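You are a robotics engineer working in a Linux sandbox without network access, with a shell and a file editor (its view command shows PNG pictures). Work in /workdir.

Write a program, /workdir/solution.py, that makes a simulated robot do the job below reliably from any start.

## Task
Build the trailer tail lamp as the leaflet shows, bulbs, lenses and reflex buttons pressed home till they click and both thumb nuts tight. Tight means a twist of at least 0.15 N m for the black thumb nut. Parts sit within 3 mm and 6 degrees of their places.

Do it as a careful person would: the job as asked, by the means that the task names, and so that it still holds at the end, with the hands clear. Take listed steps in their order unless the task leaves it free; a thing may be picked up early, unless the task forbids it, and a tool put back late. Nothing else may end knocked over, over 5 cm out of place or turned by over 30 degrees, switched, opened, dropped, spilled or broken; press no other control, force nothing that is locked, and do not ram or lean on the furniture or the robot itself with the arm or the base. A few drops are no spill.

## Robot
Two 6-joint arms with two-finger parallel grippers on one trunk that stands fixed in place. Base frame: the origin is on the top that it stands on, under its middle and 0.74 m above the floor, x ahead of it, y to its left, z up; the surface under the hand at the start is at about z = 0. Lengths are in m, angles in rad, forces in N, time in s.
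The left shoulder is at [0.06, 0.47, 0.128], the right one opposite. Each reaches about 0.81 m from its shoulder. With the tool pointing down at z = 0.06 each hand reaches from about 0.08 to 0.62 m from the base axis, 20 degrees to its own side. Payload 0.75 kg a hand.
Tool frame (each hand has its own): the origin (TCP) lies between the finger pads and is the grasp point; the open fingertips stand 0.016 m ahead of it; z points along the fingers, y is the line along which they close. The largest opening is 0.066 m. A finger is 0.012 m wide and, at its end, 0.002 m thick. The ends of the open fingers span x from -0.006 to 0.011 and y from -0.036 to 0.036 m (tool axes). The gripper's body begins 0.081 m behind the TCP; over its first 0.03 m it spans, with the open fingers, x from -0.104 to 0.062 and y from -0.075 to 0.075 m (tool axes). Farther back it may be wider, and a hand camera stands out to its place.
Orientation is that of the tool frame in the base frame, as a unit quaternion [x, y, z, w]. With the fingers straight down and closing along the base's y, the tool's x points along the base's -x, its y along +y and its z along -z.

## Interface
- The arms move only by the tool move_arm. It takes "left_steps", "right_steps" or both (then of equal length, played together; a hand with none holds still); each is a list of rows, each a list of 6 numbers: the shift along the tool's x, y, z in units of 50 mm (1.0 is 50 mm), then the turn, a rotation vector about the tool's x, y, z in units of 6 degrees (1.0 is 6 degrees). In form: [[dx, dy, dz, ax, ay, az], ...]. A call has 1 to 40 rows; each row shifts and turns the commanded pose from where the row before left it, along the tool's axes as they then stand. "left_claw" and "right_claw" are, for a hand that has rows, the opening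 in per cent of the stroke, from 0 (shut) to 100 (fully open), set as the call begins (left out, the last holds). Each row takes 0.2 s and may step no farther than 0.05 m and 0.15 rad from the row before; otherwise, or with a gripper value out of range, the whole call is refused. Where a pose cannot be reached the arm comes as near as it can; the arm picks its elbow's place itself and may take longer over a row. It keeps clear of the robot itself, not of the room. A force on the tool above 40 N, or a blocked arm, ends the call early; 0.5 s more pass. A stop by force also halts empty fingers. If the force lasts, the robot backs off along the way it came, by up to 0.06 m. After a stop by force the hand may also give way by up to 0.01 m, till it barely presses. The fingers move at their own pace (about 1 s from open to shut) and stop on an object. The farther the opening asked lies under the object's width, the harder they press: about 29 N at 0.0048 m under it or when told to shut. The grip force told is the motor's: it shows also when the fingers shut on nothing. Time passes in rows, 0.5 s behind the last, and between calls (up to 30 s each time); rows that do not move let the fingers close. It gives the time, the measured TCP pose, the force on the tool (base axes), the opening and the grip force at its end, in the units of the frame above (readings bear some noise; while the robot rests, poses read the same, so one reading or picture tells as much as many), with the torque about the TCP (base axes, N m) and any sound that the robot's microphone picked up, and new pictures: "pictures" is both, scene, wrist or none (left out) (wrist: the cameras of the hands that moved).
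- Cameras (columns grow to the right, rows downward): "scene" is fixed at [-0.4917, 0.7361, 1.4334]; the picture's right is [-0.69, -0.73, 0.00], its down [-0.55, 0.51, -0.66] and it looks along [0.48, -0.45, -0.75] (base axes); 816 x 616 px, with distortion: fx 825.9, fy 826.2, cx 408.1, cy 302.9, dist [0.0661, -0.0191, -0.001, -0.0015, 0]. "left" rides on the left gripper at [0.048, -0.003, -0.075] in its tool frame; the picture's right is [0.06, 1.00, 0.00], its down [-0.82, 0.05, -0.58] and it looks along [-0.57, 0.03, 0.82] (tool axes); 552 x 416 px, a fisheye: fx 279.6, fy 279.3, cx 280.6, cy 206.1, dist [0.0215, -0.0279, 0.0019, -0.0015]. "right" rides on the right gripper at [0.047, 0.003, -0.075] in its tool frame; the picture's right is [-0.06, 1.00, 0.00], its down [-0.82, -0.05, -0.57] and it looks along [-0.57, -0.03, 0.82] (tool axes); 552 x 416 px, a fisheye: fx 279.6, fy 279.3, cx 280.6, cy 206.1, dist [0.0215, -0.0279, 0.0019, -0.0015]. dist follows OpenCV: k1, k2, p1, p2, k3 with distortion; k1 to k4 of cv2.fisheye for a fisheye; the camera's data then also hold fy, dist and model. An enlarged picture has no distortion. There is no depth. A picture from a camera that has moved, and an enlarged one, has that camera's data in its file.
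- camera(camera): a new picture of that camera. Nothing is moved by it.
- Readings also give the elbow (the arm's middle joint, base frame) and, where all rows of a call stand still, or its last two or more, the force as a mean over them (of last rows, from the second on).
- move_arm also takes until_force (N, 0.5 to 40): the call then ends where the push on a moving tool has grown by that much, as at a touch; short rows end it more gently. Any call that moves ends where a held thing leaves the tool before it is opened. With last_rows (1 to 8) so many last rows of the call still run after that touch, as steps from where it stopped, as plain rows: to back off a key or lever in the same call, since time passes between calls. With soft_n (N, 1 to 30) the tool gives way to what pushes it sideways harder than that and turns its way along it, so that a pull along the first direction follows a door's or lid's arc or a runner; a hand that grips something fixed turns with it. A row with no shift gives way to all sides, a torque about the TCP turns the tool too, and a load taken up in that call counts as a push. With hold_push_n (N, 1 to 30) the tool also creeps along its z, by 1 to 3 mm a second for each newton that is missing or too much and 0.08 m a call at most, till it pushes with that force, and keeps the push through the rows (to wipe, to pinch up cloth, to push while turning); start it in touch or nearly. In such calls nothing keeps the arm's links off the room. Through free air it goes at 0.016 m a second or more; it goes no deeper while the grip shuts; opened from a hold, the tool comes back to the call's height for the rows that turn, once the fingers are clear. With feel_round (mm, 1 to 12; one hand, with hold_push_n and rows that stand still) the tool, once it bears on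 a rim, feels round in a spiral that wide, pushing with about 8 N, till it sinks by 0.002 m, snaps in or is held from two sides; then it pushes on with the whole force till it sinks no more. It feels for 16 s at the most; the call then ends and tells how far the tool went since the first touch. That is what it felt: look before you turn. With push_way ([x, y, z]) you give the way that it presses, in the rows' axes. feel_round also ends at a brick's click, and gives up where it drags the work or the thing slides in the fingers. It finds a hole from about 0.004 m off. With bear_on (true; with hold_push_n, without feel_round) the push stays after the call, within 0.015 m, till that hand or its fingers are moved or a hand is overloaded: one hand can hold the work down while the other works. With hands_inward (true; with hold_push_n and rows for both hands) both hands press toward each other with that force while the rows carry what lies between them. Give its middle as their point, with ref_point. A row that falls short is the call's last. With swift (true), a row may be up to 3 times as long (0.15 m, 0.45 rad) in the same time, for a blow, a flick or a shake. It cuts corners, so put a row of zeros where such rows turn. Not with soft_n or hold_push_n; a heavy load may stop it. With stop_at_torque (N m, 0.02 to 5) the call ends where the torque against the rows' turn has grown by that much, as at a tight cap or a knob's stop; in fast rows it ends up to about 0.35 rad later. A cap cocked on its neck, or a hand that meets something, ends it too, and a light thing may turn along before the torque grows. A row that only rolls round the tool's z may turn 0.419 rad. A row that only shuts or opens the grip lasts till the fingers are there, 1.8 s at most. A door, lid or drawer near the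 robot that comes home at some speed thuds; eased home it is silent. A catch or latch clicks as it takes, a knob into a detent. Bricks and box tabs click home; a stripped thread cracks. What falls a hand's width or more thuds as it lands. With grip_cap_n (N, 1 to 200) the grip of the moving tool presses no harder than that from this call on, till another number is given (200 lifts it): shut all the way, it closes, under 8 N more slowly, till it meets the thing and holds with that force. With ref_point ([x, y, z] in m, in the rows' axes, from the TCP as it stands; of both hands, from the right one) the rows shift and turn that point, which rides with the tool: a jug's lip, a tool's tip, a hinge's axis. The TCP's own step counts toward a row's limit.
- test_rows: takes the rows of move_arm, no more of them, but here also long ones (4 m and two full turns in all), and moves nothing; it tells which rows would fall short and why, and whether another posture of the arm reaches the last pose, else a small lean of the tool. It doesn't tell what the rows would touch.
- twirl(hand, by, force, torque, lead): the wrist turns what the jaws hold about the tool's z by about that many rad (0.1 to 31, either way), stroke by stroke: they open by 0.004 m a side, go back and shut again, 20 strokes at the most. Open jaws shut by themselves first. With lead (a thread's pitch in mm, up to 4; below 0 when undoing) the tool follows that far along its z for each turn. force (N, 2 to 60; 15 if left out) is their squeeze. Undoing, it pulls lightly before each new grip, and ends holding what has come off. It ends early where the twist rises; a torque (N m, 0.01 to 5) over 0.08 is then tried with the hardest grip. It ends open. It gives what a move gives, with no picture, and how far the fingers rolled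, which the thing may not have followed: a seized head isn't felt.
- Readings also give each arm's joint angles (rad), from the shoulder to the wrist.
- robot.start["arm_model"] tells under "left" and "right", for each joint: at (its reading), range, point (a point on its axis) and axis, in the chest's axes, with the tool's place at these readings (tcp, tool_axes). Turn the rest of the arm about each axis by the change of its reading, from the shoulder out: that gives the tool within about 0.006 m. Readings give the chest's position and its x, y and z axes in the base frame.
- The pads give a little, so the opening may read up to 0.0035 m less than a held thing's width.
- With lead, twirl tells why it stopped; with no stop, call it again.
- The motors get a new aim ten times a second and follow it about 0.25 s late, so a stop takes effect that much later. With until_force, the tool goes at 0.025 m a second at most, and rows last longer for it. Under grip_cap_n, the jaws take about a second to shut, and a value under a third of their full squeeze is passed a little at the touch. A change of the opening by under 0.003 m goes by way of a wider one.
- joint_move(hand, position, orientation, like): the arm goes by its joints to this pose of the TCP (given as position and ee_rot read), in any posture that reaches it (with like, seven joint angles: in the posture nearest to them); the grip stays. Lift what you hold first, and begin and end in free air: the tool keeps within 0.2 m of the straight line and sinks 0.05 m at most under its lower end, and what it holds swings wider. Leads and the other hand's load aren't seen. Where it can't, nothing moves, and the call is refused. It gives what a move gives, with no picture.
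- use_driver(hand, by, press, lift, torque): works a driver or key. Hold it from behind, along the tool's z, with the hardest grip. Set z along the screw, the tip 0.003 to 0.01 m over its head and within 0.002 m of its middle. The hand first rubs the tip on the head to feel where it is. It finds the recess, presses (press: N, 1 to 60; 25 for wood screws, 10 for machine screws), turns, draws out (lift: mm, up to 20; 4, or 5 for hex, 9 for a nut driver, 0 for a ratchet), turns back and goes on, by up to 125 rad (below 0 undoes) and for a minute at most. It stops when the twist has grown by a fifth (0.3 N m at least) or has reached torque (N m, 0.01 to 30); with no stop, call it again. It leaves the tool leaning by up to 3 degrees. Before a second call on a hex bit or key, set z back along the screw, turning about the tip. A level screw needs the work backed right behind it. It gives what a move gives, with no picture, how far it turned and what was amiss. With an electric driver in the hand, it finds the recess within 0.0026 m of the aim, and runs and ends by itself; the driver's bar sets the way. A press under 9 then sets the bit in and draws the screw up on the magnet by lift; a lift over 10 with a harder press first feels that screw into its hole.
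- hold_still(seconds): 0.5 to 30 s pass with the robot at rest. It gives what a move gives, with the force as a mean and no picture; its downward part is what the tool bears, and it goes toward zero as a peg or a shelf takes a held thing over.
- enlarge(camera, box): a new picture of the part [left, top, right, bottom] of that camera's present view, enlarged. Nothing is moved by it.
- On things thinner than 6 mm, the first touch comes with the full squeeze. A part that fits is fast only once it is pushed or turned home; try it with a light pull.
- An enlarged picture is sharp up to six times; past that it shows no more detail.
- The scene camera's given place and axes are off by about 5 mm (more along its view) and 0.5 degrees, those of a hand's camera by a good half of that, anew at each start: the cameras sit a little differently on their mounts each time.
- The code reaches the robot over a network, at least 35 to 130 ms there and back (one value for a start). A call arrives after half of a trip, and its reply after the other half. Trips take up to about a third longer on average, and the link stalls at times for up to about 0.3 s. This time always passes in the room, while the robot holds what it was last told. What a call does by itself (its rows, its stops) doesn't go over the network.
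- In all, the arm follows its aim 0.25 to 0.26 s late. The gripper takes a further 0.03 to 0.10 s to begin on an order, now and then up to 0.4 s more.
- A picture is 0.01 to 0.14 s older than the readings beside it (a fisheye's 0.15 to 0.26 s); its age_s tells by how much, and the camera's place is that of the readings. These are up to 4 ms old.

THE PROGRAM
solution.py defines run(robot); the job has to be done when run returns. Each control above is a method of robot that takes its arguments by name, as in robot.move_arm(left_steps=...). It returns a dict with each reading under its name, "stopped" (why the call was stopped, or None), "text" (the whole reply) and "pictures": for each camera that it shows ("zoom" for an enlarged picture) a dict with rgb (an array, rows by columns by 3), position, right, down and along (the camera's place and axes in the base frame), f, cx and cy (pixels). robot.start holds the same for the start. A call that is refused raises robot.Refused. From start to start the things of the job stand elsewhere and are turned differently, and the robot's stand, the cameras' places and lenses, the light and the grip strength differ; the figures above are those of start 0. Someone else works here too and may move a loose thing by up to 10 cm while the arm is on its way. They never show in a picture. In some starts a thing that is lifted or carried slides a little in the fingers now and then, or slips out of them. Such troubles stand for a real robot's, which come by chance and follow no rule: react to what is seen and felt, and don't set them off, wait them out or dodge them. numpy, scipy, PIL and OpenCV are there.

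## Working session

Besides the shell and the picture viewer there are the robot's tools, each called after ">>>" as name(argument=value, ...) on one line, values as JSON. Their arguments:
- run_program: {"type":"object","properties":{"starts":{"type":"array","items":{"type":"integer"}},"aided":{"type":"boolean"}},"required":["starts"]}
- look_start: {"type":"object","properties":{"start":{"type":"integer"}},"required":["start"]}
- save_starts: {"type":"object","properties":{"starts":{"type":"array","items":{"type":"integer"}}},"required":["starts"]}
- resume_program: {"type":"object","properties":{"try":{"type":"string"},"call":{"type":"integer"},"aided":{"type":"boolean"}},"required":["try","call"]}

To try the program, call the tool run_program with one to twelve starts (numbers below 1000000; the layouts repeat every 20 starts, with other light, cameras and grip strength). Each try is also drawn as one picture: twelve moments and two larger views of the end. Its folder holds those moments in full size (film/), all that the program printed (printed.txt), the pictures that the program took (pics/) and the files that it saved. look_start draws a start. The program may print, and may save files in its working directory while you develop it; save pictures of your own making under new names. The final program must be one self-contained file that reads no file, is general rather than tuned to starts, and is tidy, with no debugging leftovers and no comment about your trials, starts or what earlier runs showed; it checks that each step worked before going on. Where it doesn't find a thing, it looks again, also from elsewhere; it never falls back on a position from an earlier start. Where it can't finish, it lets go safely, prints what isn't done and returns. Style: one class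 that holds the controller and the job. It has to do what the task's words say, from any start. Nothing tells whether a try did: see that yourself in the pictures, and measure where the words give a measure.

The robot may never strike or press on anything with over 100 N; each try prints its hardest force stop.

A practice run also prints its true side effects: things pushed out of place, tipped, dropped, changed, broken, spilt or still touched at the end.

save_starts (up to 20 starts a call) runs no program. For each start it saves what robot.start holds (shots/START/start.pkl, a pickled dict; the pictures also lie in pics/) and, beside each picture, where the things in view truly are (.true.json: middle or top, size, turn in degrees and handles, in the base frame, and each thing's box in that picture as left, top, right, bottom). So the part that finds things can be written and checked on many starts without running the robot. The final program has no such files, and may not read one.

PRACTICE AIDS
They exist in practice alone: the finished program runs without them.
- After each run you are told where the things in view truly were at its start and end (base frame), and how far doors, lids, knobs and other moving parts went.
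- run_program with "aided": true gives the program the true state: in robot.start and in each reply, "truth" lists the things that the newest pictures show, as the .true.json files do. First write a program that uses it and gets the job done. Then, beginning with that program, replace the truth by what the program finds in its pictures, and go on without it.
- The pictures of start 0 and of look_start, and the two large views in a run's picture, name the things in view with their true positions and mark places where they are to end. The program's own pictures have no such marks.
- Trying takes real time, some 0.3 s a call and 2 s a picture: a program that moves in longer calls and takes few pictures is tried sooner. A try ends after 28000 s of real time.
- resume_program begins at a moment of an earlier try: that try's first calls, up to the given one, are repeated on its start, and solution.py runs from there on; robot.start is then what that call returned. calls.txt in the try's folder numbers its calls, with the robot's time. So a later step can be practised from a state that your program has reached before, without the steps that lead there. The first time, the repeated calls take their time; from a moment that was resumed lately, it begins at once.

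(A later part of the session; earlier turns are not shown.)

```bash
cd /workdir; grep -v "lower\|last look\|picked" runs/030_start3/trace.txt | cut -c1-170 | awk '!/stroke/ || (++n%4==0) || /T 0\.(1|2|3)/ || / 7 T/'
```

```text
57 stock 24 views; bezel/None [-125.1 0.1 21.8] t0 0.65, lens/orange [-107.9 -201.2 29.4] t1 0.83, lens/red [16.4 -372.1 30.4] t3 0.70, lens/white [91.4 -197.1 30.4] t0 0
57 == advance ('bowl', 'orange') t=72 real 146
63   inspect left [29.7 258.0 20.8] -> bowl/None [30.6 257.3 20.5] t0 0.84 
63   plan bowl/None orange left 0.0 lean 0 roll 1 str 0.396 -> SEAT lean 0 roll 0 str 0.516
74   lamp [-0.5 0.1 -0.1] yaw -0.11 0.89 from [8.3 -6.2] calls 2
75   grip [2.2 0.0 11.8] moved [-0.8 -0.6 -0.0] [-0.2 -0.2 0.0] 0.76 0.76 0.76 0.76
86   seat bowl/None True 0.79 [-0.4 0.7 4.1] t1 | 0.59 [2.0 -1.6 1.9] t5 | 0.48 [0.5 0.0 9.3] t2
86 == advance ('bowl', 'red') t=126 real 223
90   inspect left [-78.0 381.4 18.9] -> bowl/None [-78.8 381.7 20.2] t0 0.83 
90   plan bowl/None red left 3.5 lean 0 roll 1 str 0.253 -> SEAT lean 0 roll -5 str 0.571
101   lamp [-0.1 -0.2 0.3] yaw -0.06 0.86 from [-8.1 5.4] calls 2
102   grip [2.8 0.0 11.6] moved [-0.8 -0.4 -0.5] [-0.2 -0.1 0.0] 0.77 0.76 0.76 0.44
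113   seat bowl/None True 0.75 [-0.4 0.8 4.9] t1 | 0.73 [0.4 -0.4 3.8] t1 | 0.60 [0.6 -0.5 5.4] t3
113 == advance ('bowl', 'white') t=159 real 284
117   inspect left [-168.8 266.5 22.4] -> bowl/None [-168.5 266.6 20.8] t0 0.86 
117   plan bowl/None white left 7.9 lean 20 roll -126 str 0.276 -> SEAT lean 20 roll -1 str 0.558
128   lamp [-0.7 0.0 1.0] yaw 0.43 0.76 from [2.1 -4.8] calls 2
129   grip [1.2 0.0 12.1] moved [0.8 -0.3 0.1] [0.1 -0.6 -0.0] 0.80 0.78 0.81 0.77
140   seat bowl/None True 0.70 [-0.2 -0.5 3.7] t1 | 0.70 [-0.3 -0.5 3.8] t1 | 0.39 [-1.0 0.5 11.9] t1
140 == advance ('bulb', 'orange') t=198 real 347
144   inspect left [98.7 178.0 26.4] -> bulb/orange [98.0 176.8 27.1] t0 0.91 
144   plan bulb/orange orange left 0.0 lean 0 roll -5 str 0.496 -> SEAT lean 0 roll 1 str 0.519
155   lamp [-0.0 -0.1 0.1] yaw -0.08 0.90 from [7.2 -5.9] calls 2
156   grip [1.8 0.0 10.3] moved [0.1 -0.0 -1.5] [-0.2 -0.0 0.0] 0.94 0.94 0.52 0.46
163   HEARD snap
167   seat bulb/orange True 0.89 [0.2 -0.0 3.4] t1 | 0.89 [0.2 0.0 3.7] t1 | 0.63 [2.4 -2.5 5.0] t7
167 == advance ('bulb', 'red') t=229 real 399
171   inspect left [139.6 411.5 18.7] -> bulb/red [140.6 411.1 18.1] t0 0.91 
171   plan bulb/red red left 0.4 lean 5 roll -4 str 0.433 -> SEAT lean 5 roll -5 str 0.557
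182   lamp [-0.5 -0.3 0.4] yaw -0.04 0.88 from [5.4 -9.3] calls 2
183   grip [2.7 0.0 11.1] moved [-0.5 -0.4 -0.4] [0.0 0.2 -0.0] 0.87 0.88 0.87 0.43
190   HEARD snap
194   seat bulb/red True 0.73 [-0.7 1.9 3.0] t4 | 0.81 [0.9 0.0 3.7] t2 | 0.64 [2.9 -3.6 7.9] t11
194 == advance ('bulb', 'white') t=263 real 442
198   inspect left [46.2 184.5 27.9] -> bulb/white [46.5 184.2 28.5] t0 0.94 
198   plan bulb/white white left 4.6 lean 20 roll -1 str 0.379 -> SEAT lean 20 roll -1 str 0.560
209   lamp [0.7 -1.2 0.5] yaw -0.13 0.85 from [-14.4 25.6] calls 2
210   grip [2.0 0.0 11.3] moved [-1.2 -0.3 -1.0] [-0.1 -0.1 0.0] 0.91 0.37 0.94 0.27
217   HEARD snap
221   seat bulb/white True 0.83 [-1.0 2.0 3.8] t1 | 0.59 [1.2 -1.9 4.3] t7 | 0.34 [1.5 -2.3 13.3] t10
221 == advance ('lens', 'orange') t=295 real 482
227   inspect right [91.4 -197.1 30.4] -> lens/white [90.5 -197.1 32.7] t0 0.73 
227   plan lens/white white right 0.0 lean 0 roll -5 str 0.493 -> SEAT lean 0 roll -3 str 0.539
238   lamp [0.1 0.1 0.2] yaw 0.09 0.87 from [6.4 5.6] calls 2
239   grip [2.0 0.0 10.4] moved [-0.6 -0.0 0.7] [0.1 0.3 -0.0] 0.74 0.75 0.74 0.51
247   HEARD snap
251   seat lens/white True 0.77 [-0.5 -0.4 2.6] t0 | 0.78 [-0.5 -0.4 2.6] t0 | 0.50 [-0.8 -0.6 5.9] t1
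251 == advance ('lens', 'orange') t=334 real 530
255   inspect right [16.4 -372.1 30.4] -> lens/red [16.6 -371.9 31.9] t0 0.82 
255   plan lens/red red right 1.4 lean 10 roll -2 str 0.313 -> SEAT lean 10 roll 3 str 0.561
267   lamp [0.1 0.1 -0.2] yaw 0.06 0.89 from [1.1 0.9] calls 2
268   grip [3.0 0.0 11.4] moved [-0.0 -0.1 0.8] [0.2 1.1 -0.0] 0.75 0.76 0.71 0.49
276   HEARD snap
280   seat lens/red True 0.84 [-0.3 -0.5 1.8] t1 | 0.84 [-0.3 -0.5 1.8] t1 | 0.40 [0.7 1.3 12.5] t3
280 == advance ('lens', 'orange') t=369 real 575
284   inspect right [-107.9 -201.2 29.4] -> lens/orange [-108.2 -201.3 32.0] t0 0.81 
284   plan lens/orange orange right 8.6 lean 20 roll -33 str 0.295 -> SEAT lean 20 roll -1 str 0.584
296   lamp [0.0 0.8 -0.2] yaw -0.06 0.88 from [-15.7 -26.0] calls 2
297   grip [2.2 0.0 11.0] moved [-0.8 0.1 1.4] [0.3 4.4 -0.1] 0.72 0.73 0.72 0.48
305   HEARD snap
309   seat lens/orange True 0.70 [-0.2 -1.4 0.9] t1 | 0.30 [0.7 0.3 2.0] t4 | 0.26 [-0.6 -1.8 12.3] t3
309 == advance ('bezel', 'middle') t=404 real 628
315   plan bezel/None middle left 0.8 lean 5 roll -21 str 0.482 -> SEAT lean 5 roll -36 str 0.554
326   lamp [-0.2 -0.2 0.6] yaw -0.09 0.78 from [-2.8 29.9] calls 2
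327   grip [2.1 0.0 11.1] moved [0.0 -0.7 -0.6] [0.1 -0.1 -0.1] 0.78 0.78 0.78 0.32
341   seat bezel/None True 0.56 [-0.5 0.5 1.7] t0 | 0.54 [-0.5 0.6 1.9] t0 | 0.47 [0.1 1.2 7.2] t5
341 == advance ('nut', 'left') t=446 real 694
347   inspect right [-38.4 -176.9 16.7] -> nut/black [-38.7 -176.2 17.6] t0 0.90 
347   plan nut/black right right 0.1 lean 0 roll -1 str 0.414 -> SEAT lean 0 roll 20 str 0.504
358   lamp [0.3 0.3 0.1] yaw 0.01 0.84 from [18.8 45.1] calls 2
359   grip [2.4 0.0 10.8] moved [-0.1 -0.2 0.3] [0.0 -0.6 0.0] 0.86 0.88 0.87 0.52
369   seat nut/black True 0.71 [0.0 -0.2 2.4] t4 | 0.73 [-0.0 -0.1 2.6] t5 | 0.41 [-1.4 -0.6 16.2] t2
369 == advance ('nut', 'left') t=482 real 745
371   lamp [0.2 0.6 -0.3] yaw -0.12 0.85 from [-3.9 7.6] calls 2
388   stroke () 200 T 0.04 [-0.3 -0.3 -0.1] 2 10/46
396   stroke () 200 T 0.03 [0.0 0.2 0.1] 2 95/46
404   stroke () 200 T 0.04 [0.2 -0.6 0.2] 2 -179/45
412   stroke () 200 T 0.03 [-1.0 -0.3 0.4] 2 -94/44
420   stroke () 200 T 0.06 [0.5 0.1 0.7] 2 -8/43
428   stroke () 200 T -0.01 [0.4 -0.1 0.4] 2 78/43
436   stroke () 200 T 0.01 [0.1 -0.2 0.3] 2 164/42
440   stroke () 7 T 0.04 [0.7 -0.0 0.2] 2 27/42
442   stroke () 7 T 0.04 [0.3 0.1 0.1] 2 -41/41
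444   stroke () 7 T 0.04 [0.0 0.4 0.5] 2 -109/41
446   stroke () 7 T 0.09 [0.4 -0.5 0.6] 2 -172/41
449 == advance ('nut', 'left') t=676 real 1127
453   inspect right [128.1 -132.5 15.8] -> nut/black [127.4 -132.1 18.7] t1 0.84 
453   plan nut/black left right 5.6 lean 1 roll -2 str 0.558 -> spot [-92.0 -4.0 9.0] t0 lean 0 roll -18 str 0.533
463   grip [3.1 0.0 8.9] moved [-0.5 -0.5 0.1] [-0.2 1.1 -0.0] 0.81 0.81 0.84 0.38
470 == advance ('nut', 'left') t=709 real 1175
476   inspect left [-94.0 -6.9 18.0] -> nut/black [-94.8 -8.6 19.2] t1 0.87 
476   plan nut/black left left 0.1 lean 1 roll -3 str 0.514 -> SEAT lean 0 roll -24 str 0.483
487   lamp [-0.8 -0.1 0.1] yaw -0.36 0.88 from [17.6 -47.2] calls 2
488   grip [0.3 0.0 7.5] moved [-0.4 -0.4 0.2] [-0.2 0.2 -0.0] 0.86 0.87 0.86 0.09
498   seat nut/black True 0.80 [0.1 0.5 3.1] t1 | 0.78 [0.0 0.9 3.3] t1 | 0.41 [-0.8 1.2 15.1] t3
498 == advance ('nut', 'left') t=748 real 1233
500   lamp [-0.1 -1.7 0.5] yaw -0.20 0.90 from [5.9 -6.1] calls 2
515   stroke () 200 T 0.07 [1.1 0.7 1.7] 2 75/47 -172/41
523   stroke () 200 T 0.03 [0.2 -0.1 1.7] 2 164/46 -172/41
531   stroke () 200 T 0.07 [0.7 0.6 1.7] 2 -106/45 -172/41
539   stroke () 200 T 0.07 [0.7 0.8 2.1] 2 -18/44 -172/41
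547   stroke () 200 T 0.05 [0.6 0.3 2.1] 2 70/44 -172/41
555   stroke () 200 T 0.03 [0.8 0.5 2.4] 2 157/43 -172/41
564   stroke () 200 T 0.07 [0.8 0.3 1.2] 2 -114/42 -172/41
569   HEARD pop
570   stroke () 7 T 0.08 [0.5 0.2 1.7] 2 42/41 -171/41
572   stroke () 7 T 0.05 [1.1 0.1 1.8] 2 -26/41 -171/41
574   stroke () 7 T 0.10 [0.7 -0.3 1.7] 2 -85/41 -171/41
576   stroke () 7 T 0.09 [-0.2 -0.9 1.5] 2 -112/41 -171/41
579 == advance ('nut', 'left') t=940 real 1666
581   lamp [-0.2 -1.4 -0.1] yaw -0.24 0.91 from [5.2 -6.7] calls 2
587   HEARD snap
588   stroke (12,)  T 0.38 [0.3 0.8 2.2] 2 -154/41 -171/41
591   stroke (30,)  T 0.35 [-0.0 -0.9 1.2] 3 -156/41 -171/41
598   lamp [-0.1 -0.4 -0.1] yaw -0.17 0.87 from [-5.6 4.3] calls 4
610 == advance ('button', 'left') t=1000 real 1758
616   inspect left [135.9 314.6 16.5] -> button/red [136.2 314.5 18.8] t1 0.93 
616   plan button/red left left 0.0 lean 1 roll -2 str 0.467 -> SEAT lean 0 roll 13 str 0.440
627   lamp [-0.8 -1.5 -0.1] yaw -0.20 0.88 from [38.4 -29.4] calls 2
628   grip [0.9 0.0 10.2] moved [-0.9 -0.3 -1.6] [-0.2 -2.9 -0.0] 0.88 0.86 0.95 0.33
634   HEARD snap
634   press -4:(1.3 -0.4 0.2 F13) 1
638   seat button/red True 0.97 [1.1 -0.1 2.0] t0 | 0.97 [1.1 -0.1 2.1] t0 | 0.31 [1.8 -1.9 15.0] t8
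638 == advance ('button', 'right') t=1038 real 1806
642   inspect left [-199.6 178.9 9.1] -> button/red [-199.4 177.9 11.0] t29 0.95 
642   plan button/red right left 8.8 lean 10 roll -134 str 0.296 -> SEAT lean 20 roll 29 str 0.572
654   lamp [-0.8 -0.7 0.8] yaw 0.29 0.77 from [-3.5 12.8] calls 2
655   grip [1.8 0.0 11.6] moved [0.4 0.0 1.9] [0.0 -4.7 -0.0] 0.68 0.67 0.69 0.68
663   lamp [-0.3 -2.0 1.2] yaw 0.32 0.68 from [0.4 11.9] calls 2
664   grip [2.2 0.0 13.4] moved [-0.5 -0.4 0.0] [0.1 5.3 -0.0] 0.68 0.60 0.70 0.53
674   lamp [-0.9 -0.1 1.1] yaw 0.11 0.78 from [-19.6 11.3] calls 4
675   grip [1.7 -0.4 13.4] moved [0.0 0.0 0.0] [0.0 0.0 0.0] 0.48 0.44 0.55 0.37
683   lamp [-0.8 -0.5 1.1] yaw 0.12 0.71 from [-3.0 11.8] calls 2
684   grip [1.7 -0.4 13.4] moved [0.4 0.1 -0.1] [0.2 2.4 -0.1] 0.48 0.49 0.57 0.46
692   lamp [-0.8 -0.5 1.1] yaw 0.11 0.71 from [-4.7 11.6] calls 2
693   grip [2.1 -0.4 13.4] moved [-0.7 0.0 0.5] [0.0 0.6 -0.0] 0.59 0.58 0.65 0.51
701   lamp [-1.1 -0.5 0.9] yaw 0.10 0.72 from [-3.5 11.9] calls 2
702   grip [1.4 -0.3 13.9] moved [0.4 -0.0 0.3] [-0.0 0.3 0.0] 0.58 0.56 0.61 0.52
708   TROUBLE RuntimeError('the button does not go in')
710   grip [1.8 -0.4 14.2] moved [-0.2 0.4 -2.3] [0.0 5.8 -0.0] 0.84 0.78 0.94 0.33
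717 == advance ('button', 'right') t=1138 real 1944
721   inspect left [-199.2 177.8 11.0] -> button/red [-198.6 176.7 11.0] t29 0.91 
721   plan button/red right left 8.1 lean 10 roll -122 str 0.302 -> SEAT lean 20 roll 30 str 0.572
732   lamp [-0.7 -0.5 0.9] yaw 0.15 0.76 from [-20.2 5.3] calls 2
733   grip [0.9 0.0 11.0] moved [1.7 -0.1 -0.5] [-0.2 -0.9 0.1] 0.65 0.62 0.79 0.56
738   HEARD snap
742   seat button/red True 0.89 [0.8 -0.4 2.2] t3 | 0.97 [0.1 0.1 2.8] t0 | 0.26 [1.9 -0.2 14.6] t3
```

```bash
cd /workdir && grep  "seat\|stock\|HEARD\|STOP\|lamp" runs/030_start5/trace.txt | cut -c1-200 | head -50; sed -n '/advance (.nut/,$p' runs/030_start5/trace.txt | awk '!/stroke/ || (++n%4==0) || /T 0\.(1|2|3)/ || / 7 T/' | cut -c1-200 | head -50
```

```text
56 stock 24 views; bezel/None [-125.2 0.0 21.8] t0 0.65, lens/red [-35.5 -244.3 28.5] t1 0.76, lens/white [-65.4 -335.0 28.7] t1 0.78, lens/orange [-109.5 -230.1 28.7] t1 0.77, button/red [-44.9 357.1
73   lamp [-0.5 0.3 0.5] yaw 0.02 0.84 from [7.2 -8.6] calls 2
85   seat bowl/None True 0.69 [-0.8 1.0 5.5] t4 | 0.77 [0.9 -0.3 3.9] t1 | 0.72 [1.3 -0.6 3.7] t2
100   lamp [-0.5 0.0 0.1] yaw 0.02 0.83 from [4.8 -6.5] calls 2
112   seat bowl/None True 0.70 [0.2 1.4 6.0] t3 | 0.75 [1.4 -0.6 4.3] t3 | 0.73 [1.5 -0.7 4.2] t3
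128   lamp [-0.1 0.5 0.6] yaw 0.21 0.64 from [-45.2 18.8] calls 2
140   seat bowl/None True 0.94 [-0.7 1.1 4.8] t2 | 0.95 [-0.7 1.1 4.8] t2 | 0.94 [-0.7 1.1 4.9] t2
155   lamp [-0.1 -1.1 -0.0] yaw -0.05 0.84 from [5.8 -5.1] calls 2
163   HEARD snap
167   seat bulb/orange True 0.90 [0.4 1.2 4.3] t0 | 0.79 [2.0 -1.3 5.3] t6 | 0.77 [2.0 -1.4 5.3] t6
182   lamp [-0.0 0.0 0.3] yaw -0.01 0.86 from [4.9 -7.3] calls 2
190   HEARD snap
194   seat bulb/red True 0.92 [0.2 0.7 4.4] t0 | 0.78 [1.8 -1.6 5.3] t6 | 0.76 [1.9 -1.7 5.3] t6
209   lamp [-0.0 -0.3 0.5] yaw -0.00 0.83 from [-14.2 27.3] calls 2
216   HEARD snap
221   seat bulb/white True 0.71 [-1.0 3.1 3.8] t4 | 0.82 [0.4 0.4 4.1] t2 | 0.58 [1.2 -0.7 11.1] t5
239   lamp [0.8 0.5 -0.0] yaw 0.03 0.88 from [6.3 8.1] calls 2
248   HEARD snap
252   seat lens/red True 0.84 [-0.9 -1.1 3.1] t0 | 0.84 [-0.9 -1.1 3.1] t0 | 0.46 [0.6 -0.3 14.7] t4
267   lamp [0.6 0.3 0.3] yaw 0.00 0.82 from [4.4 8.3] calls 2
276   HEARD snap
280   seat lens/white True 0.79 [-0.7 -0.5 2.1] t0 | 0.80 [-0.7 -0.5 2.2] t0 | 0.50 [-1.0 -0.7 10.4] t2
295   lamp [0.4 0.5 0.3] yaw -0.04 0.89 from [36.5 -56.1] calls 2
306   HEARD snap
307   HEARD pop
310   seat lens/orange True 0.73 [-0.8 -0.9 3.2] t1 | 0.74 [-0.8 -0.9 3.3] t1 | 0.38 [-0.1 0.3 13.5] t4
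312   lamp [-0.7 -0.5 0.2] yaw 0.06 0.85 from [37.9 -52.3] calls 2
317   HEARD snap
335   lamp [-0.7 0.1 0.5] yaw 0.04 0.83 from [-1.9 28.8] calls 2
350   seat bezel/None True 0.60 [-0.3 -0.1 3.8] t0 | 0.63 [-0.3 -0.1 4.0] t0 | 0.58 [-0.3 -0.3 5.0] t2
367   lamp [-0.3 -0.7 0.3] yaw 0.06 0.85 from [18.9 46.6] calls 2
378   seat nut/black True 0.72 [0.1 -0.1 2.8] t1 | 0.69 [0.4 0.2 3.9] t4 | 0.44 [-1.2 0.5 14.8] t0
380   lamp [0.2 -0.0 -0.2] yaw -0.02 0.87 from [-5.0 7.0] calls 2
454   HEARD pop
462 stock 2 views; nut/black [-201.6 -93.0 9.6] t12 0.68 ; missing []
466 stock 2 views; nut/black [-200.9 -93.2 10.2] t11 0.73 ; missing []
470 stock 2 views; nut/black [-201.1 -93.1 10.1] t12 0.70 ; missing []
474 stock 2 views; nut/black [-200.8 -92.8 10.4] t11 0.70 ; missing []
478 stock 2 views; nut/black [-201.2 -93.1 10.3] t11 0.74 ; missing []
482 stock 2 views; nut/black [-201.2 -92.8 9.5] t11 0.70 ; missing []
486 stock 2 views; nut/black [-201.3 -92.5 9.3] t11 0.71 ; missing []
490 stock 2 views; nut/black [-201.2 -93.2 10.2] t11 0.68 ; missing []
494 stock 2 views; nut/black [-201.1 -93.1 9.9] t11 0.74 ; missing []
498 stock 2 views; nut/black [-201.3 -92.9 9.5] t13 0.71 ; missing []
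502 stock 2 views; nut/black [-201.1 -92.7 9.6] t9 0.69 ; missing []
506 stock 2 views; nut/black [-200.9 -92.3 9.2] t12 0.71 ; missing []
350 == advance ('nut', 'left') t=450 real 722
356   inspect right [128.5 -117.3 15.4] -> nut/black [127.1 -116.9 18.6] t2 0.83 
356   plan nut/black right right 0.1 lean 2 roll 3 str 0.523 -> SEAT lean 0 roll 16 str 0.470
359   lower 47:(-1.2 0.8 47.9 F3) 37:(-1.5 0.5 37.5 F3)
360   last look [-0.1 -0.2 -0.8] 0.76
363   lower 22:(-0.5 -0.1 22.4 F4) 9:(-0.5 -0.0 9.2 F3) 0:(-0.6 -0.8 0.1 F3)
365   picked, opening 0.024
367   lamp [-0.3 -0.7 0.3] yaw 0.06 0.85 from [18.9 46.6] calls 2
368   grip [0.8 0.0 10.0] moved [-0.5 0.0 0.1] [-0.1 0.1 0.0] 0.85 0.86 0.86 0.23
374   lower 34:(-0.5 -0.5 33.2 F4) 21:(-0.2 0.1 20.9 F4) 12:(0.5 0.4 11.5 F4) 3:(0.2 -0.6 3.2 F3) -2:(0.4 -0.1 0.4 F12)
378   seat nut/black True 0.72 [0.1 -0.1 2.8] t1 | 0.69 [0.4 0.2 3.9] t4 | 0.44 [-1.2 0.5 14.8] t0
378 == advance ('nut', 'left') t=486 real 772
380   lamp [0.2 -0.0 -0.2] yaw -0.02 0.87 from [-5.0 7.0] calls 2
385   lower 35:(0.7 0.0 34.6 F4) 20:(0.1 -0.9 20.5 F3) 8:(0.2 0.4 8.7 F3) 0:(0.1 -0.3 0.4 F3)
397   stroke () 200 T 0.07 [-0.4 0.2 1.0] 2 -70/46
399   stroke () 200 T 0.10 [-0.0 -0.3 0.9] 2 -138/46
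405   stroke () 200 T 0.08 [0.3 -0.2 0.9] 2 17/46
413   stroke () 200 T 0.06 [-0.3 0.0 0.7] 2 105/45
421   stroke () 200 T 0.01 [0.2 -0.4 0.8] 2 -167/44
427   stroke () 200 T 0.10 [-0.0 0.4 0.7] 2 -11/43
429   stroke () 200 T 0.03 [0.4 -0.1 0.6] 2 -79/43
433   stroke () 200 T 0.11 [0.4 0.1 0.6] 2 144/43
435   stroke () 200 T 0.12 [-0.1 -0.5 0.5] 2 76/43
437   stroke () 200 T 0.06 [0.6 -0.2 0.7] 2 8/43
445   stroke () 200 T 0.06 [0.1 0.3 0.6] 2 95/42
449   stroke () 7 T 0.05 [0.3 -0.2 0.4] 2 -42/41
451   stroke () 7 T 0.03 [0.1 -0.3 0.4] 2 -110/41
453   stroke () 7 T 0.05 [0.2 -0.3 0.6] 2 -176/41
454   HEARD pop
455   stroke () 7 T 0.08 [0.2 0.2 1.1] 2 173/41
458 == advance ('nut', 'left') t=678 real 1160
458   inspect right [-202.1 -92.8 9.4] -> nut/black [127.1 -116.9 18.6] t2 0.83 REJECTED
458   TROUBLE RuntimeError('the nut is no longer where it was')
458 == advance ('nut', 'left') t=678 real 1160
462 stock 2 views; nut/black [-201.6 -93.0 9.6] t12 0.68 ; missing []
462   inspect right [-201.6 -93.0 9.6] -> bowl/None [-124.6 -43.1 21.4] t3 0.24 REJECTED
462   TROUBLE RuntimeError('the nut is no longer where it was')
462 == advance ('nut', 'left') t=684 real 1170
466 stock 2 views; nut/black [-200.9 -93.2 10.2] t11 0.73 ; missing []
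466   inspect right [-200.9 -93.2 10.2] -> bowl/None [25.3 -144.3 23.8] t10 0.31 REJECTED
466   TROUBLE RuntimeError('the nut is no longer where it was')
466 == advance ('nut', 'left') t=691 real 1180
470 stock 2 views; nut/black [-201.1 -93.1 10.1] t12 0.70 ; missing []
470   inspect right [-201.1 -93.1 10.1] -> bowl/None [-118.4 -45.2 28.4] t107 0.26 REJECTED
470   TROUBLE RuntimeError('the nut is no longer where it was')
470 == advance ('nut', 'left') t=698 real 1191
474 stock 2 views; nut/black [-200.8 -92.8 10.4] t11 0.70 ; missing []
474   inspect right [-200.8 -92.8 10.4] -> bowl/None [-118.2 -44.2 29.5] t77 0.22 REJECTED
474   TROUBLE RuntimeError('the nut is no longer where it was')
474 == advance ('nut', 'left') t=704 real 1201
```

```bash
cd /workdir; ls; ls src dev exp runs | head -150; wc -l src/*.py; cat mk.sh
```

```text
__pycache__
dev
exp
lib0.py
mk.sh
pics
runs
shots
solution.py
src
start0
dev:
G.pkl
__pycache__
a1.py
a2.py
a3.py
a4.py
a5.py
a6.py
a7.py
a8.py
a9.py
cache.py
cal.pkl
edge.py
f1.py
f2.py
f3.py
f4.py
fits.pkl
g1.py
harness.py
lamp.py
lib.py
mont.py
n1.py
n2.py
n3.py
p1.py
rev.py
s1.py
t1.py
t2.py
t3.py
t4.py
t5.py
t6.py
t7.py
t8.py
tracer.py
z.py

exp:
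common.py
e1.py
e10.py
e2.py
e3.py
e4.py
e5.py
e6.py
e7.py
e8.py
e9.py
r.py
t1.py
w.py

runs:
002_start0
003_start0
004_start2
005_start2
005_start5
006_start15
007_start15
008_start0
008_start1
008_start5
008_start7
009_start1
009_start14
009_start2
009_start9
010_start5
011_start5
012_start5
013_start5
014_start5
015_start2
015_start5
016_start2
017_start5
018_start5
019_start5
020_start5
021_start5
022_start5
023_start21
023_start22
023_start27
023_start29
023_start31
023_start32
023_start33
023_start34
024_start5
025_start0
025_start3
025_start5
026_start0
027_start0
028_start0
029_start0
030_start3
030_start5

src:
10_head.py
20_math.py
30_motion.py
40_eyes.py
50_parts.py
60_world.py
65_plan.py
70_job.py
80_act.py
90_tail.py
   78 src/10_head.py
  178 src/20_math.py
  152 src/30_motion.py
  328 src/40_eyes.py
  221 src/50_parts.py
  150 src/60_world.py
  154 src/65_plan.py
  177 src/70_job.py
  294 src/80_act.py
    4 src/90_tail.py
 1736 total
#!/bin/bash
# mk.sh [experiment.py]: builds dev/lamp.py; with an experiment, solution.py = lamp + experiment
cd /workdir; cat src/*.py > dev/lamp.py
if [ -n "$1" ]; then (echo "import os; os.environ['OPENBLAS_NUM_THREADS']='1'"; cat dev/lamp.py; echo "import sys; sys.path.insert(0,'/workdir/dev')"; echo "from harness import *"; cat $1) > solution.py; fi
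python3 -m py_compile dev/lamp.py solution.py
```

```bash
cd /workdir; cat src/10_head.py src/20_math.py src/30_motion.py
```

```text
"""Builds the trailer tail lamp.

Everything is measured with the two hand cameras. The work frame has its origin on the table under
the middle of the lamp housing, x from the labels toward the sockets and z up. A pose is a 4 x 4
matrix; a round part's pose has its origin in the middle of its foot and z along its axis.
"""
import itertools
from types import SimpleNamespace as Record

import cv2
import numpy as np
from scipy.spatial.transform import Rotation

UP = np.array([0.0, 0.0, 1.0])
JOINTS = [0, 1, 3, 4, 5, 6]  # the third of the seven readings is no joint
# How far each joint trails its aim, in rad; the shoulder's figures are for each metre of reach.
SAG = np.array([0.0002, -0.051, -0.006, 0.0, -0.001, 0.0])
FRICTION = np.array([0.0028, 0.041, 0.008, 0.001, 0.0045, 0.002])
OPEN, TRAVEL = 0.066, 0.14  # the widest gap of the fingers, and the height at which the hands travel
STROKE = 1.2  # how far the fingers can turn a thumb nut beside its lens, in rad
FREE_TURN = 34.5  # how far a thumb nut turns from the stud's tip till it is nearly down, in rad
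WIDTHS = (0.003, 0.002, 0.0014, 0.001, 0.0007, 0.0007)  # how far to look for an edge, round by round

# The job board and the housing on it, as (x from, x to, half length in y, top).
BOARD = (-0.190, 0.140, 0.400, 0.009)
APRON = (-0.062, 0.062, 0.140, 0.0177)
BLOCK = (-0.008, 0.056, 0.135, 0.033)
SOCKETS = {"orange": (0.024, 0.072), "red": (0.024, 0.0), "white": (0.024, -0.072)}
STUDS = {"left": (0.024, 0.120), "right": (0.024, -0.120)}
SEATS = {"left": (-0.040, 0.116), "right": (-0.040, -0.116)}

# The leaflet's steps in their order. Each kind of part is held across its width, at the height
# "hold" over its foot. Its foot passes the first narrow place at "entry" and comes to rest at "home".
STEPS = {
    "bowl": Record(places=SOCKETS, width=0.036, hold=0.0155, entry=0.0477, home=0.0330, clicks=False),
    "bulb": Record(places=SOCKETS, width=0.019, hold=0.0280, entry=0.0477, home=0.0334, clicks=True),
    "lens": Record(places=SOCKETS, width=0.048, hold=0.0230, entry=0.0530, home=0.0335, clicks=True),
    "bezel": Record(places={"middle": (0.024, 0.0)}, width=0.060, hold=0.0035, entry=0.0765, home=0.0372,
                    clicks=False),
    "nut": Record(places=STUDS, width=0.0256, hold=0.0095, entry=0.0550, home=0.0470, clicks=False),
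    "button": Record(places=SEATS, width=0.034, hold=0.0120, entry=0.0240, home=0.0185, clicks=True)}

LEAFLET = (0.162, 0.217, 0.76)  # its foot's x, half its width, and how far it leans back per metre
CUPS = [(-0.0757, 0.229, 0.010), (-0.0757, 0.300, 0.010),
        (0.0, 0.204, 0.0125), (0.0, 0.270, 0.0125), (0.0, 0.335, 0.0125)]

# A round part's section in mm, as corners (radius, height, paint of the face that begins there).
# A corner draws a line where the paint changes. "tint" is the part's own colour.
SECTIONS = {
    "bowl": [(11.2, 0.0, "foot"), (17.8, 0.0, "foot"), (18.0, 20.0, "rim"), (16.9, 20.0, "mirror"),
             (11.2, 1.3, "mirror")],
    "bulb": [(0.0, 0.0, "metal"), (5.9, 0.0, "metal"), (7.5, 1.6, "metal"), (7.5, 14.1, "tint"),
             (9.55, 14.1, "tint"), (9.55, 20.2, "yellow"), (9.55, 22.7, "tint"), (9.55, 27.2, "yellow"),
             (9.55, 29.7, "tint"), (9.55, 34.1, "tint"), (7.5, 37.2, "tint"), (0.0, 37.2, "tint")],
    "lens": [(0.0, 0.0, "tint"), (26.6, 0.0, "tint"), (26.6, 3.6, "tint"), (24.0, 3.6, "tint"),
             (23.5, 37.5, "tint"), (20.6, 43.0, "tint"), (0.0, 43.0, "tint")],
    "nut": [(3.1, 0.0, "black"), (6.8, 0.0, "black"), (6.8, 6.3, "black"), (12.8, 6.3, "black"),
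            (12.8, 14.0, "black"), (11.4, 15.5, "black"), (4.1, 15.5, "black"), (3.1, 14.5, "hole")],
    "button": [(0.0, 0.0, "black"), (6.5, 0.0, "black"), (6.5, 7.1, "black"), (17.0, 7.1, "black"),
               (17.0, 16.0, "black"), (15.6, 17.5, "tint"), (11.0, 18.7, "tint"), (0.0, 19.0, "tint")]}
SORTS = {("bowl", None): 3, ("nut", "black"): 2, ("button", "red"): 2,
         **{(kind, colour): 1 for kind in ("bulb", "lens") for colour in SOCKETS}}

# The hand in the tool frame, in mm: a finger's sections as (z, x from, x to, y from, y to) beyond
# half the opening, and the boxes of the hand's body as (x from, x to, half width, z from, z to).
FINGER = [(16, -2, 9, 0, 2), (-20, -15, 19, 3, 19), (-50, -26, 30, 6, 28), (-75, -20, 22, 8, 28)]
BODY = [(-34, 24, 78, -100, -75), (40, 62, 12, -92, -74), (-110, -65, 27, -135, -96), (-119, -110, 27, -125, -110)]

# Where the left hand stops to survey its half of the table: x, y, z and yaw in degrees.
SURVEY = [(0.0, 0.08, 0.15, -45), (0.0, 0.11, 0.135, -100), (0.0, 0.06, 0.12, 20), (-0.14, 0.08, 0.17, 0),
          (-0.14, 0.30, 0.17, 0), (-0.04, 0.36, 0.17, 0), (-0.04, 0.20, 0.17, 0), (0.09, 0.10, 0.17, 0),
          (0.08, 0.33, 0.17, 0), (0.19, 0.31, 0.17, 0), (0.0, 0.36, 0.16, -90)]

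CELL, CORNER, CELLS = 0.002, np.array([-0.30, -0.62]), (340, 620)  # the grid of the maps

COLOURS = {"grey": (125, 135, 150), "black": (45, 45, 50), "wood": (185, 160, 120),
           "mat": (75, 110, 90), "red": (190, 40, 45), "orange": (215, 125, 35),
           "white": (215, 215, 215), "hole": (15, 15, 15)}


class LampBuilder:
    """The controller of the two arms, their eyes, and the job."""

    def __init__(self, robot):
        self.robot = robot
        self.reply = robot.start
        self.arms = [self.make_arm(name) for name in ("left", "right")]
        self.shapes = {kind: self.make_shape(kind) for kind in SECTIONS}
        for kind in ("housing", "bezel", "leaflet"):
            self.shapes[kind] = Record(outline=getattr(self, kind + "_outline"), middle=np.zeros(3))
        self.housing = Record(kind="housing", pose=np.eye(4))
        self.leaflet = Record(kind="leaflet", pose=self.pose(place=(LEAFLET[0], 0.0, 0.0)))
        self.things = []
        self.mat_colours = [COLOURS["mat"]]
        self.clicks = 0  # the clicks heard and not yet put down to a part, less the pops of parts coming loose
        self.whereabouts = {}

    # ------------------------------------------------------------------ geometry

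    @staticmethod
    def pose(rotation=np.eye(3), place=(0.0, 0.0, 0.0)):
        result = np.eye(4)
        result[:3, :3], result[:3, 3] = rotation, place
        return result

    @staticmethod
    def turn(vector):
        return cv2.Rodrigues(np.asarray(vector, float))[0]

    @staticmethod
    def unit(vectors):
        vectors = np.asarray(vectors, float)
        return vectors / (np.linalg.norm(vectors, axis=-1, keepdims=True) + 1e-12)

    @staticmethod
    def apply(pose, points):
        return np.asarray(points) @ pose[:3, :3].T + pose[:3, 3]

    @staticmethod
    def difference(a, b):
        """The shift and the rotation vector that take pose b to pose a."""
        return np.r_[a[:3, 3] - b[:3, 3], Rotation.from_matrix(a[:3, :3] @ b[:3, :3].T).as_rotvec()]

    def nudged(self, pose, step):
        return self.pose(self.turn(step[3:]) @ pose[:3, :3], pose[:3, 3] + step[:3])

    def shifted(self, pose, shift):
        return self.pose(pose[:3, :3], pose[:3, 3] + shift)

    def downward(self, place, yaw, lean=0.0):
        """A tool pose: the camera looks toward yaw, and the fingers lean that way from upright."""
        rotation = self.turn(yaw * UP) @ self.turn((0.0, np.pi - lean, 0.0))
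        return self.pose(rotation, place)

    # ------------------------------------------------------------------ kinematics

    def make_arm(self, name):
        start = self.robot.start
        model, chest = start["arm_model"][name], np.array(start["chest position"])
        axes = Rotation.from_matrix(np.array(model["tool_axes"]).T).as_matrix()
        arm = Record(
            name=name, zero=np.array(model["at"])[JOINTS], limits=np.array(model["range"])[JOINTS],
            points=np.array(model["point"])[JOINTS] + chest,
            axes=self.unit(np.array(model["axis"])[JOINTS]),
            home=self.pose(axes, model["tcp"] + chest), base=np.eye(4), error=np.zeros(22), spread=None,
            sightings=[], held=None, grip=None, way_back=None, gain=1.0, parked=False, synced=False)
        arm.q, arm.aim = arm.zero.copy(), arm.home.copy()
        arm.mount = np.linalg.inv(arm.home) @ self.told_camera(start["pictures"][name])
        return arm

    def chain(self, arm, q):
        """The tool pose in the base frame as the motors tell it, and its Jacobian."""
        link, points, axes = np.eye(4), np.zeros((6, 3)), np.zeros((6, 3))
        for i in range(6):
            points[i], axes[i] = self.apply(link, arm.points[i]), link[:3, :3] @ arm.axes[i]
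            rotation = self.turn(arm.axes[i] * (q[i] - arm.zero[i]))
            link = link @ self.pose(rotation, arm.points[i] - rotation @ arm.points[i])
        tool = link @ arm.home
        return tool, np.vstack([np.cross(axes, tool[:3, 3] - points).T, axes.T])

    def bend(self, arm, q, error):
        """How far the links stand from their motors: offsets, and sag under the hand's weight."""
        tool, jacobian = self.chain(arm, q)
        lever = jacobian[2] - 0.12 * (jacobian[3] * tool[1, 2] - jacobian[4] * tool[0, 2])
        return error[:6] + np.r_[0.0, error[6:10], 0.0] * lever

    def stand(self, arm, error=None):
        """The pose of the robot's base in the work frame, as this arm has found it."""
        error = arm.error if error is None else error
        return arm.base @ self.pose(self.turn(error[13:16]), error[10:13])

    def tool_at(self, arm, q=None, error=None):
        """The true tool pose in the work frame."""
        q, error = arm.q if q is None else q, arm.error if error is None else error
        return self.stand(arm, error) @ self.chain(arm, q + self.bend(arm, q, error))[0]

    def mount_of(self, arm, error=None):
        """The true pose of the hand's camera in the tool frame."""
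        return self.nudged(arm.mount, (arm.error if error is None else error)[16:])

    def invert(self, arm, tool, q):
        """Joint angles near q for a tool pose in the base frame, or None."""
        for _ in range(25):
            now, jacobian = self.chain(arm, q)
            miss = self.difference(tool, now)
            if np.abs(miss).max() < 2e-6:
                return q
            step = np.linalg.solve(jacobian.T @ jacobian + 1e-7 * np.eye(6), jacobian.T @ miss)
            q = q + step * min(1.0, 0.5 / np.abs(step).max())
        return None

    def solve(self, arm, tool):
        """The motor angles that truly put the tool at a pose of the work frame, or None."""
        if self.stretch(arm, tool) > 0.597:
            return None
        tool = np.linalg.inv(self.stand(arm)) @ tool
        heading, roll = self.bearing(tool, arm.points[1])
        first_heading, first_roll = self.bearing(arm.home, arm.points[1])
        q = arm.zero.copy()
        q[0] += (heading - first_heading) * np.sign(arm.axes[0, 2])
        q[5] += (roll - first_roll) * np.sign(arm.axes[5, 2])
        q = self.invert(arm, tool, q)
        if q is None:
            return None
        q = q - self.bend(arm, q, arm.error)
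        inside = (q > arm.limits[:, 0] + 0.06).all() and (q < arm.limits[:, 1] - 0.06).all()
        return q if inside else None

    @staticmethod
    def bearing(tools, shoulder):
        """For tool poses: the heading of the arm, and the tool's yaw from that."""
        way = tools[..., :3, 3] - 0.2 * tools[..., :3, 2] - shoulder
        heading = np.arctan2(way[..., 1], way[..., 0])
        across = tools[..., :3, 1] - tools[..., 2:3, 1] * (tools[..., :3, 2] - UP) / (tools[..., 2:3, 2] - 1.0)
        return heading, (np.arctan2(-across[..., 0], across[..., 1]) - heading + np.pi) % (2 * np.pi) - np.pi

    def shoulder(self, arm):
        return self.apply(self.stand(arm), arm.points[1])

    def stretch(self, arm, tools):
        """The distance from shoulder to wrist; the arm is straight at 0.606 m."""
        return np.linalg.norm(tools[..., :3, 3] - 0.2 * tools[..., :3, 2] - self.shoulder(arm), axis=-1)

    def calibrate(self, arm):
        """Fits joint offsets, sag, stand and camera mount to all that the camera has measured."""
        usual = np.r_[0.0 * np.ones(6), 0.003, 0.012, 0.0, 0.005, np.zeros(12)]
        scatter = np.r_[[0.01] * 3, [0.04] * 3, 0.005, 0.008, 0.02, 0.02,
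                        0.03, 0.03, 0.003, 0.006, 0.006, 0.1, [0.004] * 3, [0.006] * 3]

        def misses(error, sighting):
            camera = self.mount_of(arm, error)
            if sighting.q is not None:
                camera = self.tool_at(arm, sighting.q, error) @ camera
            return sighting.root @ self.difference(camera, sighting.camera)

        for again in (False, True, True):
            normal, pull = np.diag(scatter ** -2), (usual - arm.error) / scatter ** 2
            for sighting in arm.sightings:
                miss = misses(arm.error, sighting)
                if sighting.slope is None or np.abs(arm.error - sighting.taken_at).max() > 0.01:
                    sighting.taken_at = arm.error
                    sighting.slope = np.array([misses(arm.error + 1e-6 * e, sighting) - miss
                                               for e in np.eye(22)]).T / 1e-6
                weight = 1.0 / (1.0 + again * miss @ miss / 12.0)
                normal += weight * sighting.slope.T @ sighting.slope
                pull -= weight * sighting.slope.T @ miss
            arm.spread = np.linalg.inv(normal)
            arm.error = arm.error + arm.spread @ pull

    def doubt(self, arm, q):
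        """The covariance of the camera's pose that the calibration leaves at these angles."""
        def camera(error):
            return self.tool_at(arm, q, error) @ self.mount_of(arm, error)
        middle = camera(arm.error)
        slope = np.array([self.difference(camera(arm.error + 1e-6 * e), middle) for e in np.eye(22)]) / 1e-6
        return slope.T @ arm.spread @ slope + np.diag([0.0005 ** 2] * 3 + [0.0015 ** 2] * 3)

    # ------------------------------------------------------------------ motion

    def call(self, control, **arguments):
        """Calls one of the robot's controls and takes in its readings and sounds."""
        reply = getattr(self.robot, control)(**arguments)
        heard = str(reply.get("heard"))
        self.clicks += heard.count("snap") + heard.count("click") - heard.count("pop")
        if "left_joint angles" in reply:
            self.read(reply)
        return reply

    def read(self, reply):
        self.reply = reply
        for arm in self.arms:
            q = np.array(reply[arm.name + "_joint angles"])[JOINTS]
            tool, jacobian = self.chain(arm, q)
            slope, miss = jacobian[:3], reply[arm.name + "_position"] - tool[:3, 3]
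            arm.q = q + slope.T @ np.linalg.solve(slope @ slope.T + 0.01 * np.eye(3), miss)

    def opening(self, arm):
        return self.reply[arm.name + "_opening"]

    def play(self, arm, aims, gap=None, **options):
        """Sends the arm through aims in the base frame, a row each, with the fingers set to a gap.

        Tells whether it ran to the end.
        """
        rows, ends, arm.parked = [], [arm.aim], False
        for aim in aims:
            step = np.linalg.inv(ends[-1]) @ aim
            shift, spin = step[:3, 3].round(4), Rotation.from_matrix(step[:3, :3]).as_rotvec().round(4)
            rows.append([float(value) for value in np.r_[shift / 0.05, np.degrees(spin) / 6.0]])
            ends.append(ends[-1] @ self.pose(self.turn(spin), shift))  # the robot counts in 0.1 mm
        if gap is not None:
            options[arm.name + "_claw"] = float(min(100.0, 100.0 * gap / OPEN))
        for first in range(0, len(rows), 40):
            options[arm.name + "_steps"] = rows[first:first + 40]
            reply = self.call("move_arm", pictures="none", **options)
            arm.aim = ends[min(first + 40, len(rows))]
            if reply["stopped"] or "out of reach" in reply["text"]:
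                arm.aim, arm.synced = self.resting_aim(arm, arm.q), False
                return False
        return True

    def set_fingers(self, arm, gap, rows=4):
        return self.play(arm, [arm.aim] * rows, gap)

    def sync(self, arm):
        """Makes the pose that the arm aims at a known one, by a move to where it already is."""
        place, rotation = self.reply[arm.name + "_position"], self.reply[arm.name + "_ee_rot"]
        try:
            self.call("joint_move", hand=arm.name, position=place, orientation=rotation)
        except self.robot.Refused:
            return
        arm.aim, arm.synced = self.pose(Rotation.from_quat(rotation).as_matrix(), place), True

    def line(self, start, end, pace):
        """Poses along a straight way, at most pace apart."""
        step = self.difference(end, start)
        count = int(max(np.linalg.norm(step[:3]) / pace, np.linalg.norm(step[3:]) / 0.13)) + 1
        return [self.nudged(start, step * (i + 1) / count) for i in range(count)]

    def arc(self, arm, start, end, pace):
        """Poses along a way round the arm's shoulder, on which the wrist does not wind up."""
        def polar(tool):
            way = tool[:3, 3] - arm.points[1]
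            heading, roll = self.bearing(tool, arm.points[1])
            lean = self.turn(-heading * UP) @ tool[:3, :3] @ self.downward(UP, roll)[:3, :3].T
            return np.r_[np.hypot(*way[:2]), np.arctan2(way[1], way[0]), way[2], heading, roll,
                         Rotation.from_matrix(lean).as_rotvec()]

        def tool_from(p):
            place = arm.points[1] + (p[0] * np.cos(p[1]), p[0] * np.sin(p[1]), p[2])
            return self.pose(self.turn(p[3] * UP) @ self.turn(p[5:]) @ self.downward(UP, p[4])[:3, :3], place)

        first = polar(start)
        change = polar(end) - first
        length = np.linalg.norm((change[0], change[1] * max(first[0], first[0] + change[0]), change[2]))
        angle = abs(change[3] + change[4]) + np.linalg.norm(change[5:]) + 0.5 * abs(change[3])
        count = int(max(length / pace, angle / 0.135)) + 1
        return [tool_from(first + change * (i + 1) / count) for i in range(count)]

    def lead(self, arm, q, way=0.0):
        """How far the joints' aims must run ahead of angles that they come to along a way (-1 to 1)."""
        lead = SAG + FRICTION * way
        lead[1] *= -self.chain(arm, q)[1][2, 1]
        return lead

    def resting_aim(self, arm, q):
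        """The aim at which the arm stays at these angles with no help from friction."""
        return self.chain(arm, q + self.lead(arm, q))[0]

    def swing(self, arm, tools, gap=None, pace=0.04):
        """A coarse move through free air by way of these tool poses."""
        aims = [arm.aim]
        for tool in tools:
            q = self.solve(arm, self.reachable(arm, tool))
            if q is None:
                return False
            aims += self.arc(arm, aims[-1], self.resting_aim(arm, q), pace)
        return self.play(arm, aims[1:] + aims[-1:], gap)

    def glide(self, arm, tool, pace=0.008, gap=None):
        """A straight move, each joint led by as much as its friction and its load hold it back."""
        goal = self.solve(arm, self.reachable(arm, tool, 0.595))
        if goal is None:
            return False
        lead = self.lead(arm, goal, np.clip((goal - arm.q) / (0.0006, 0.003, 0.002, 0.004, 0.002, 0.004), -1, 1))
        aims = self.line(self.chain(arm, arm.q + lead)[0], self.chain(arm, goal + lead)[0], pace)
        return self.play(arm, self.line(arm.aim, aims[0], 0.04) + aims[1:], gap)

    def side(self, arm):
        return np.sign(arm.points[0, 1])

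    def other(self, arm):
        return self.arms[arm is self.arms[0]]

    def reachable(self, arm, tool, limit=0.588):
        """The pose, drawn toward the arm's shoulder as far as it takes to be in reach."""
        inward = self.unit((self.shoulder(arm) - tool[:3, 3]) * (1, 1, 0))
        for _ in range(150):
            if self.stretch(arm, tool) <= limit:
                break
            tool = self.shifted(tool, 0.002 * inward)
        return tool

    def climb(self, tool):
        """The poses from a tool pose up to the height of travel and clear of the leaflet."""
        rise = max(TRAVEL - tool[2, 3], 0.0)
        poses = [self.shifted(tool, up * UP) for up in np.linspace(0.0, rise, int(np.ceil(rise / 0.035)) + 1)]
        return poses + [self.shifted(poses[-1], (0.15 - tool[0, 3], 0.0, 0.0))] * int(tool[0, 3] > 0.15)

    def travel(self, arm, tool, gap=None):
        """Moves up, across and down to a pose, once the other arm is out of the way."""
        if not self.other(arm).parked:
            self.park(self.other(arm))
        for _ in range(2):
            if not arm.synced:
                self.swing(arm, self.climb(self.tool_at(arm)))
                self.sync(arm)
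            arrived = self.swing(arm, self.climb(self.tool_at(arm))[1:] + self.climb(tool)[::-1], gap)
            self.check_hold(arm)
            if arrived:
                return
        raise RuntimeError(f"the {arm.name} hand does not get where it should")

    def park(self, arm):
        rest = self.stand(arm) @ self.downward((0.28, 0.50 * self.side(arm), 0.2), 0.0)
        self.swing(arm, (self.climb(self.tool_at(arm))[1:] if arm.sightings else []) + [rest])
        self.sync(arm)
        arm.parked = True
```

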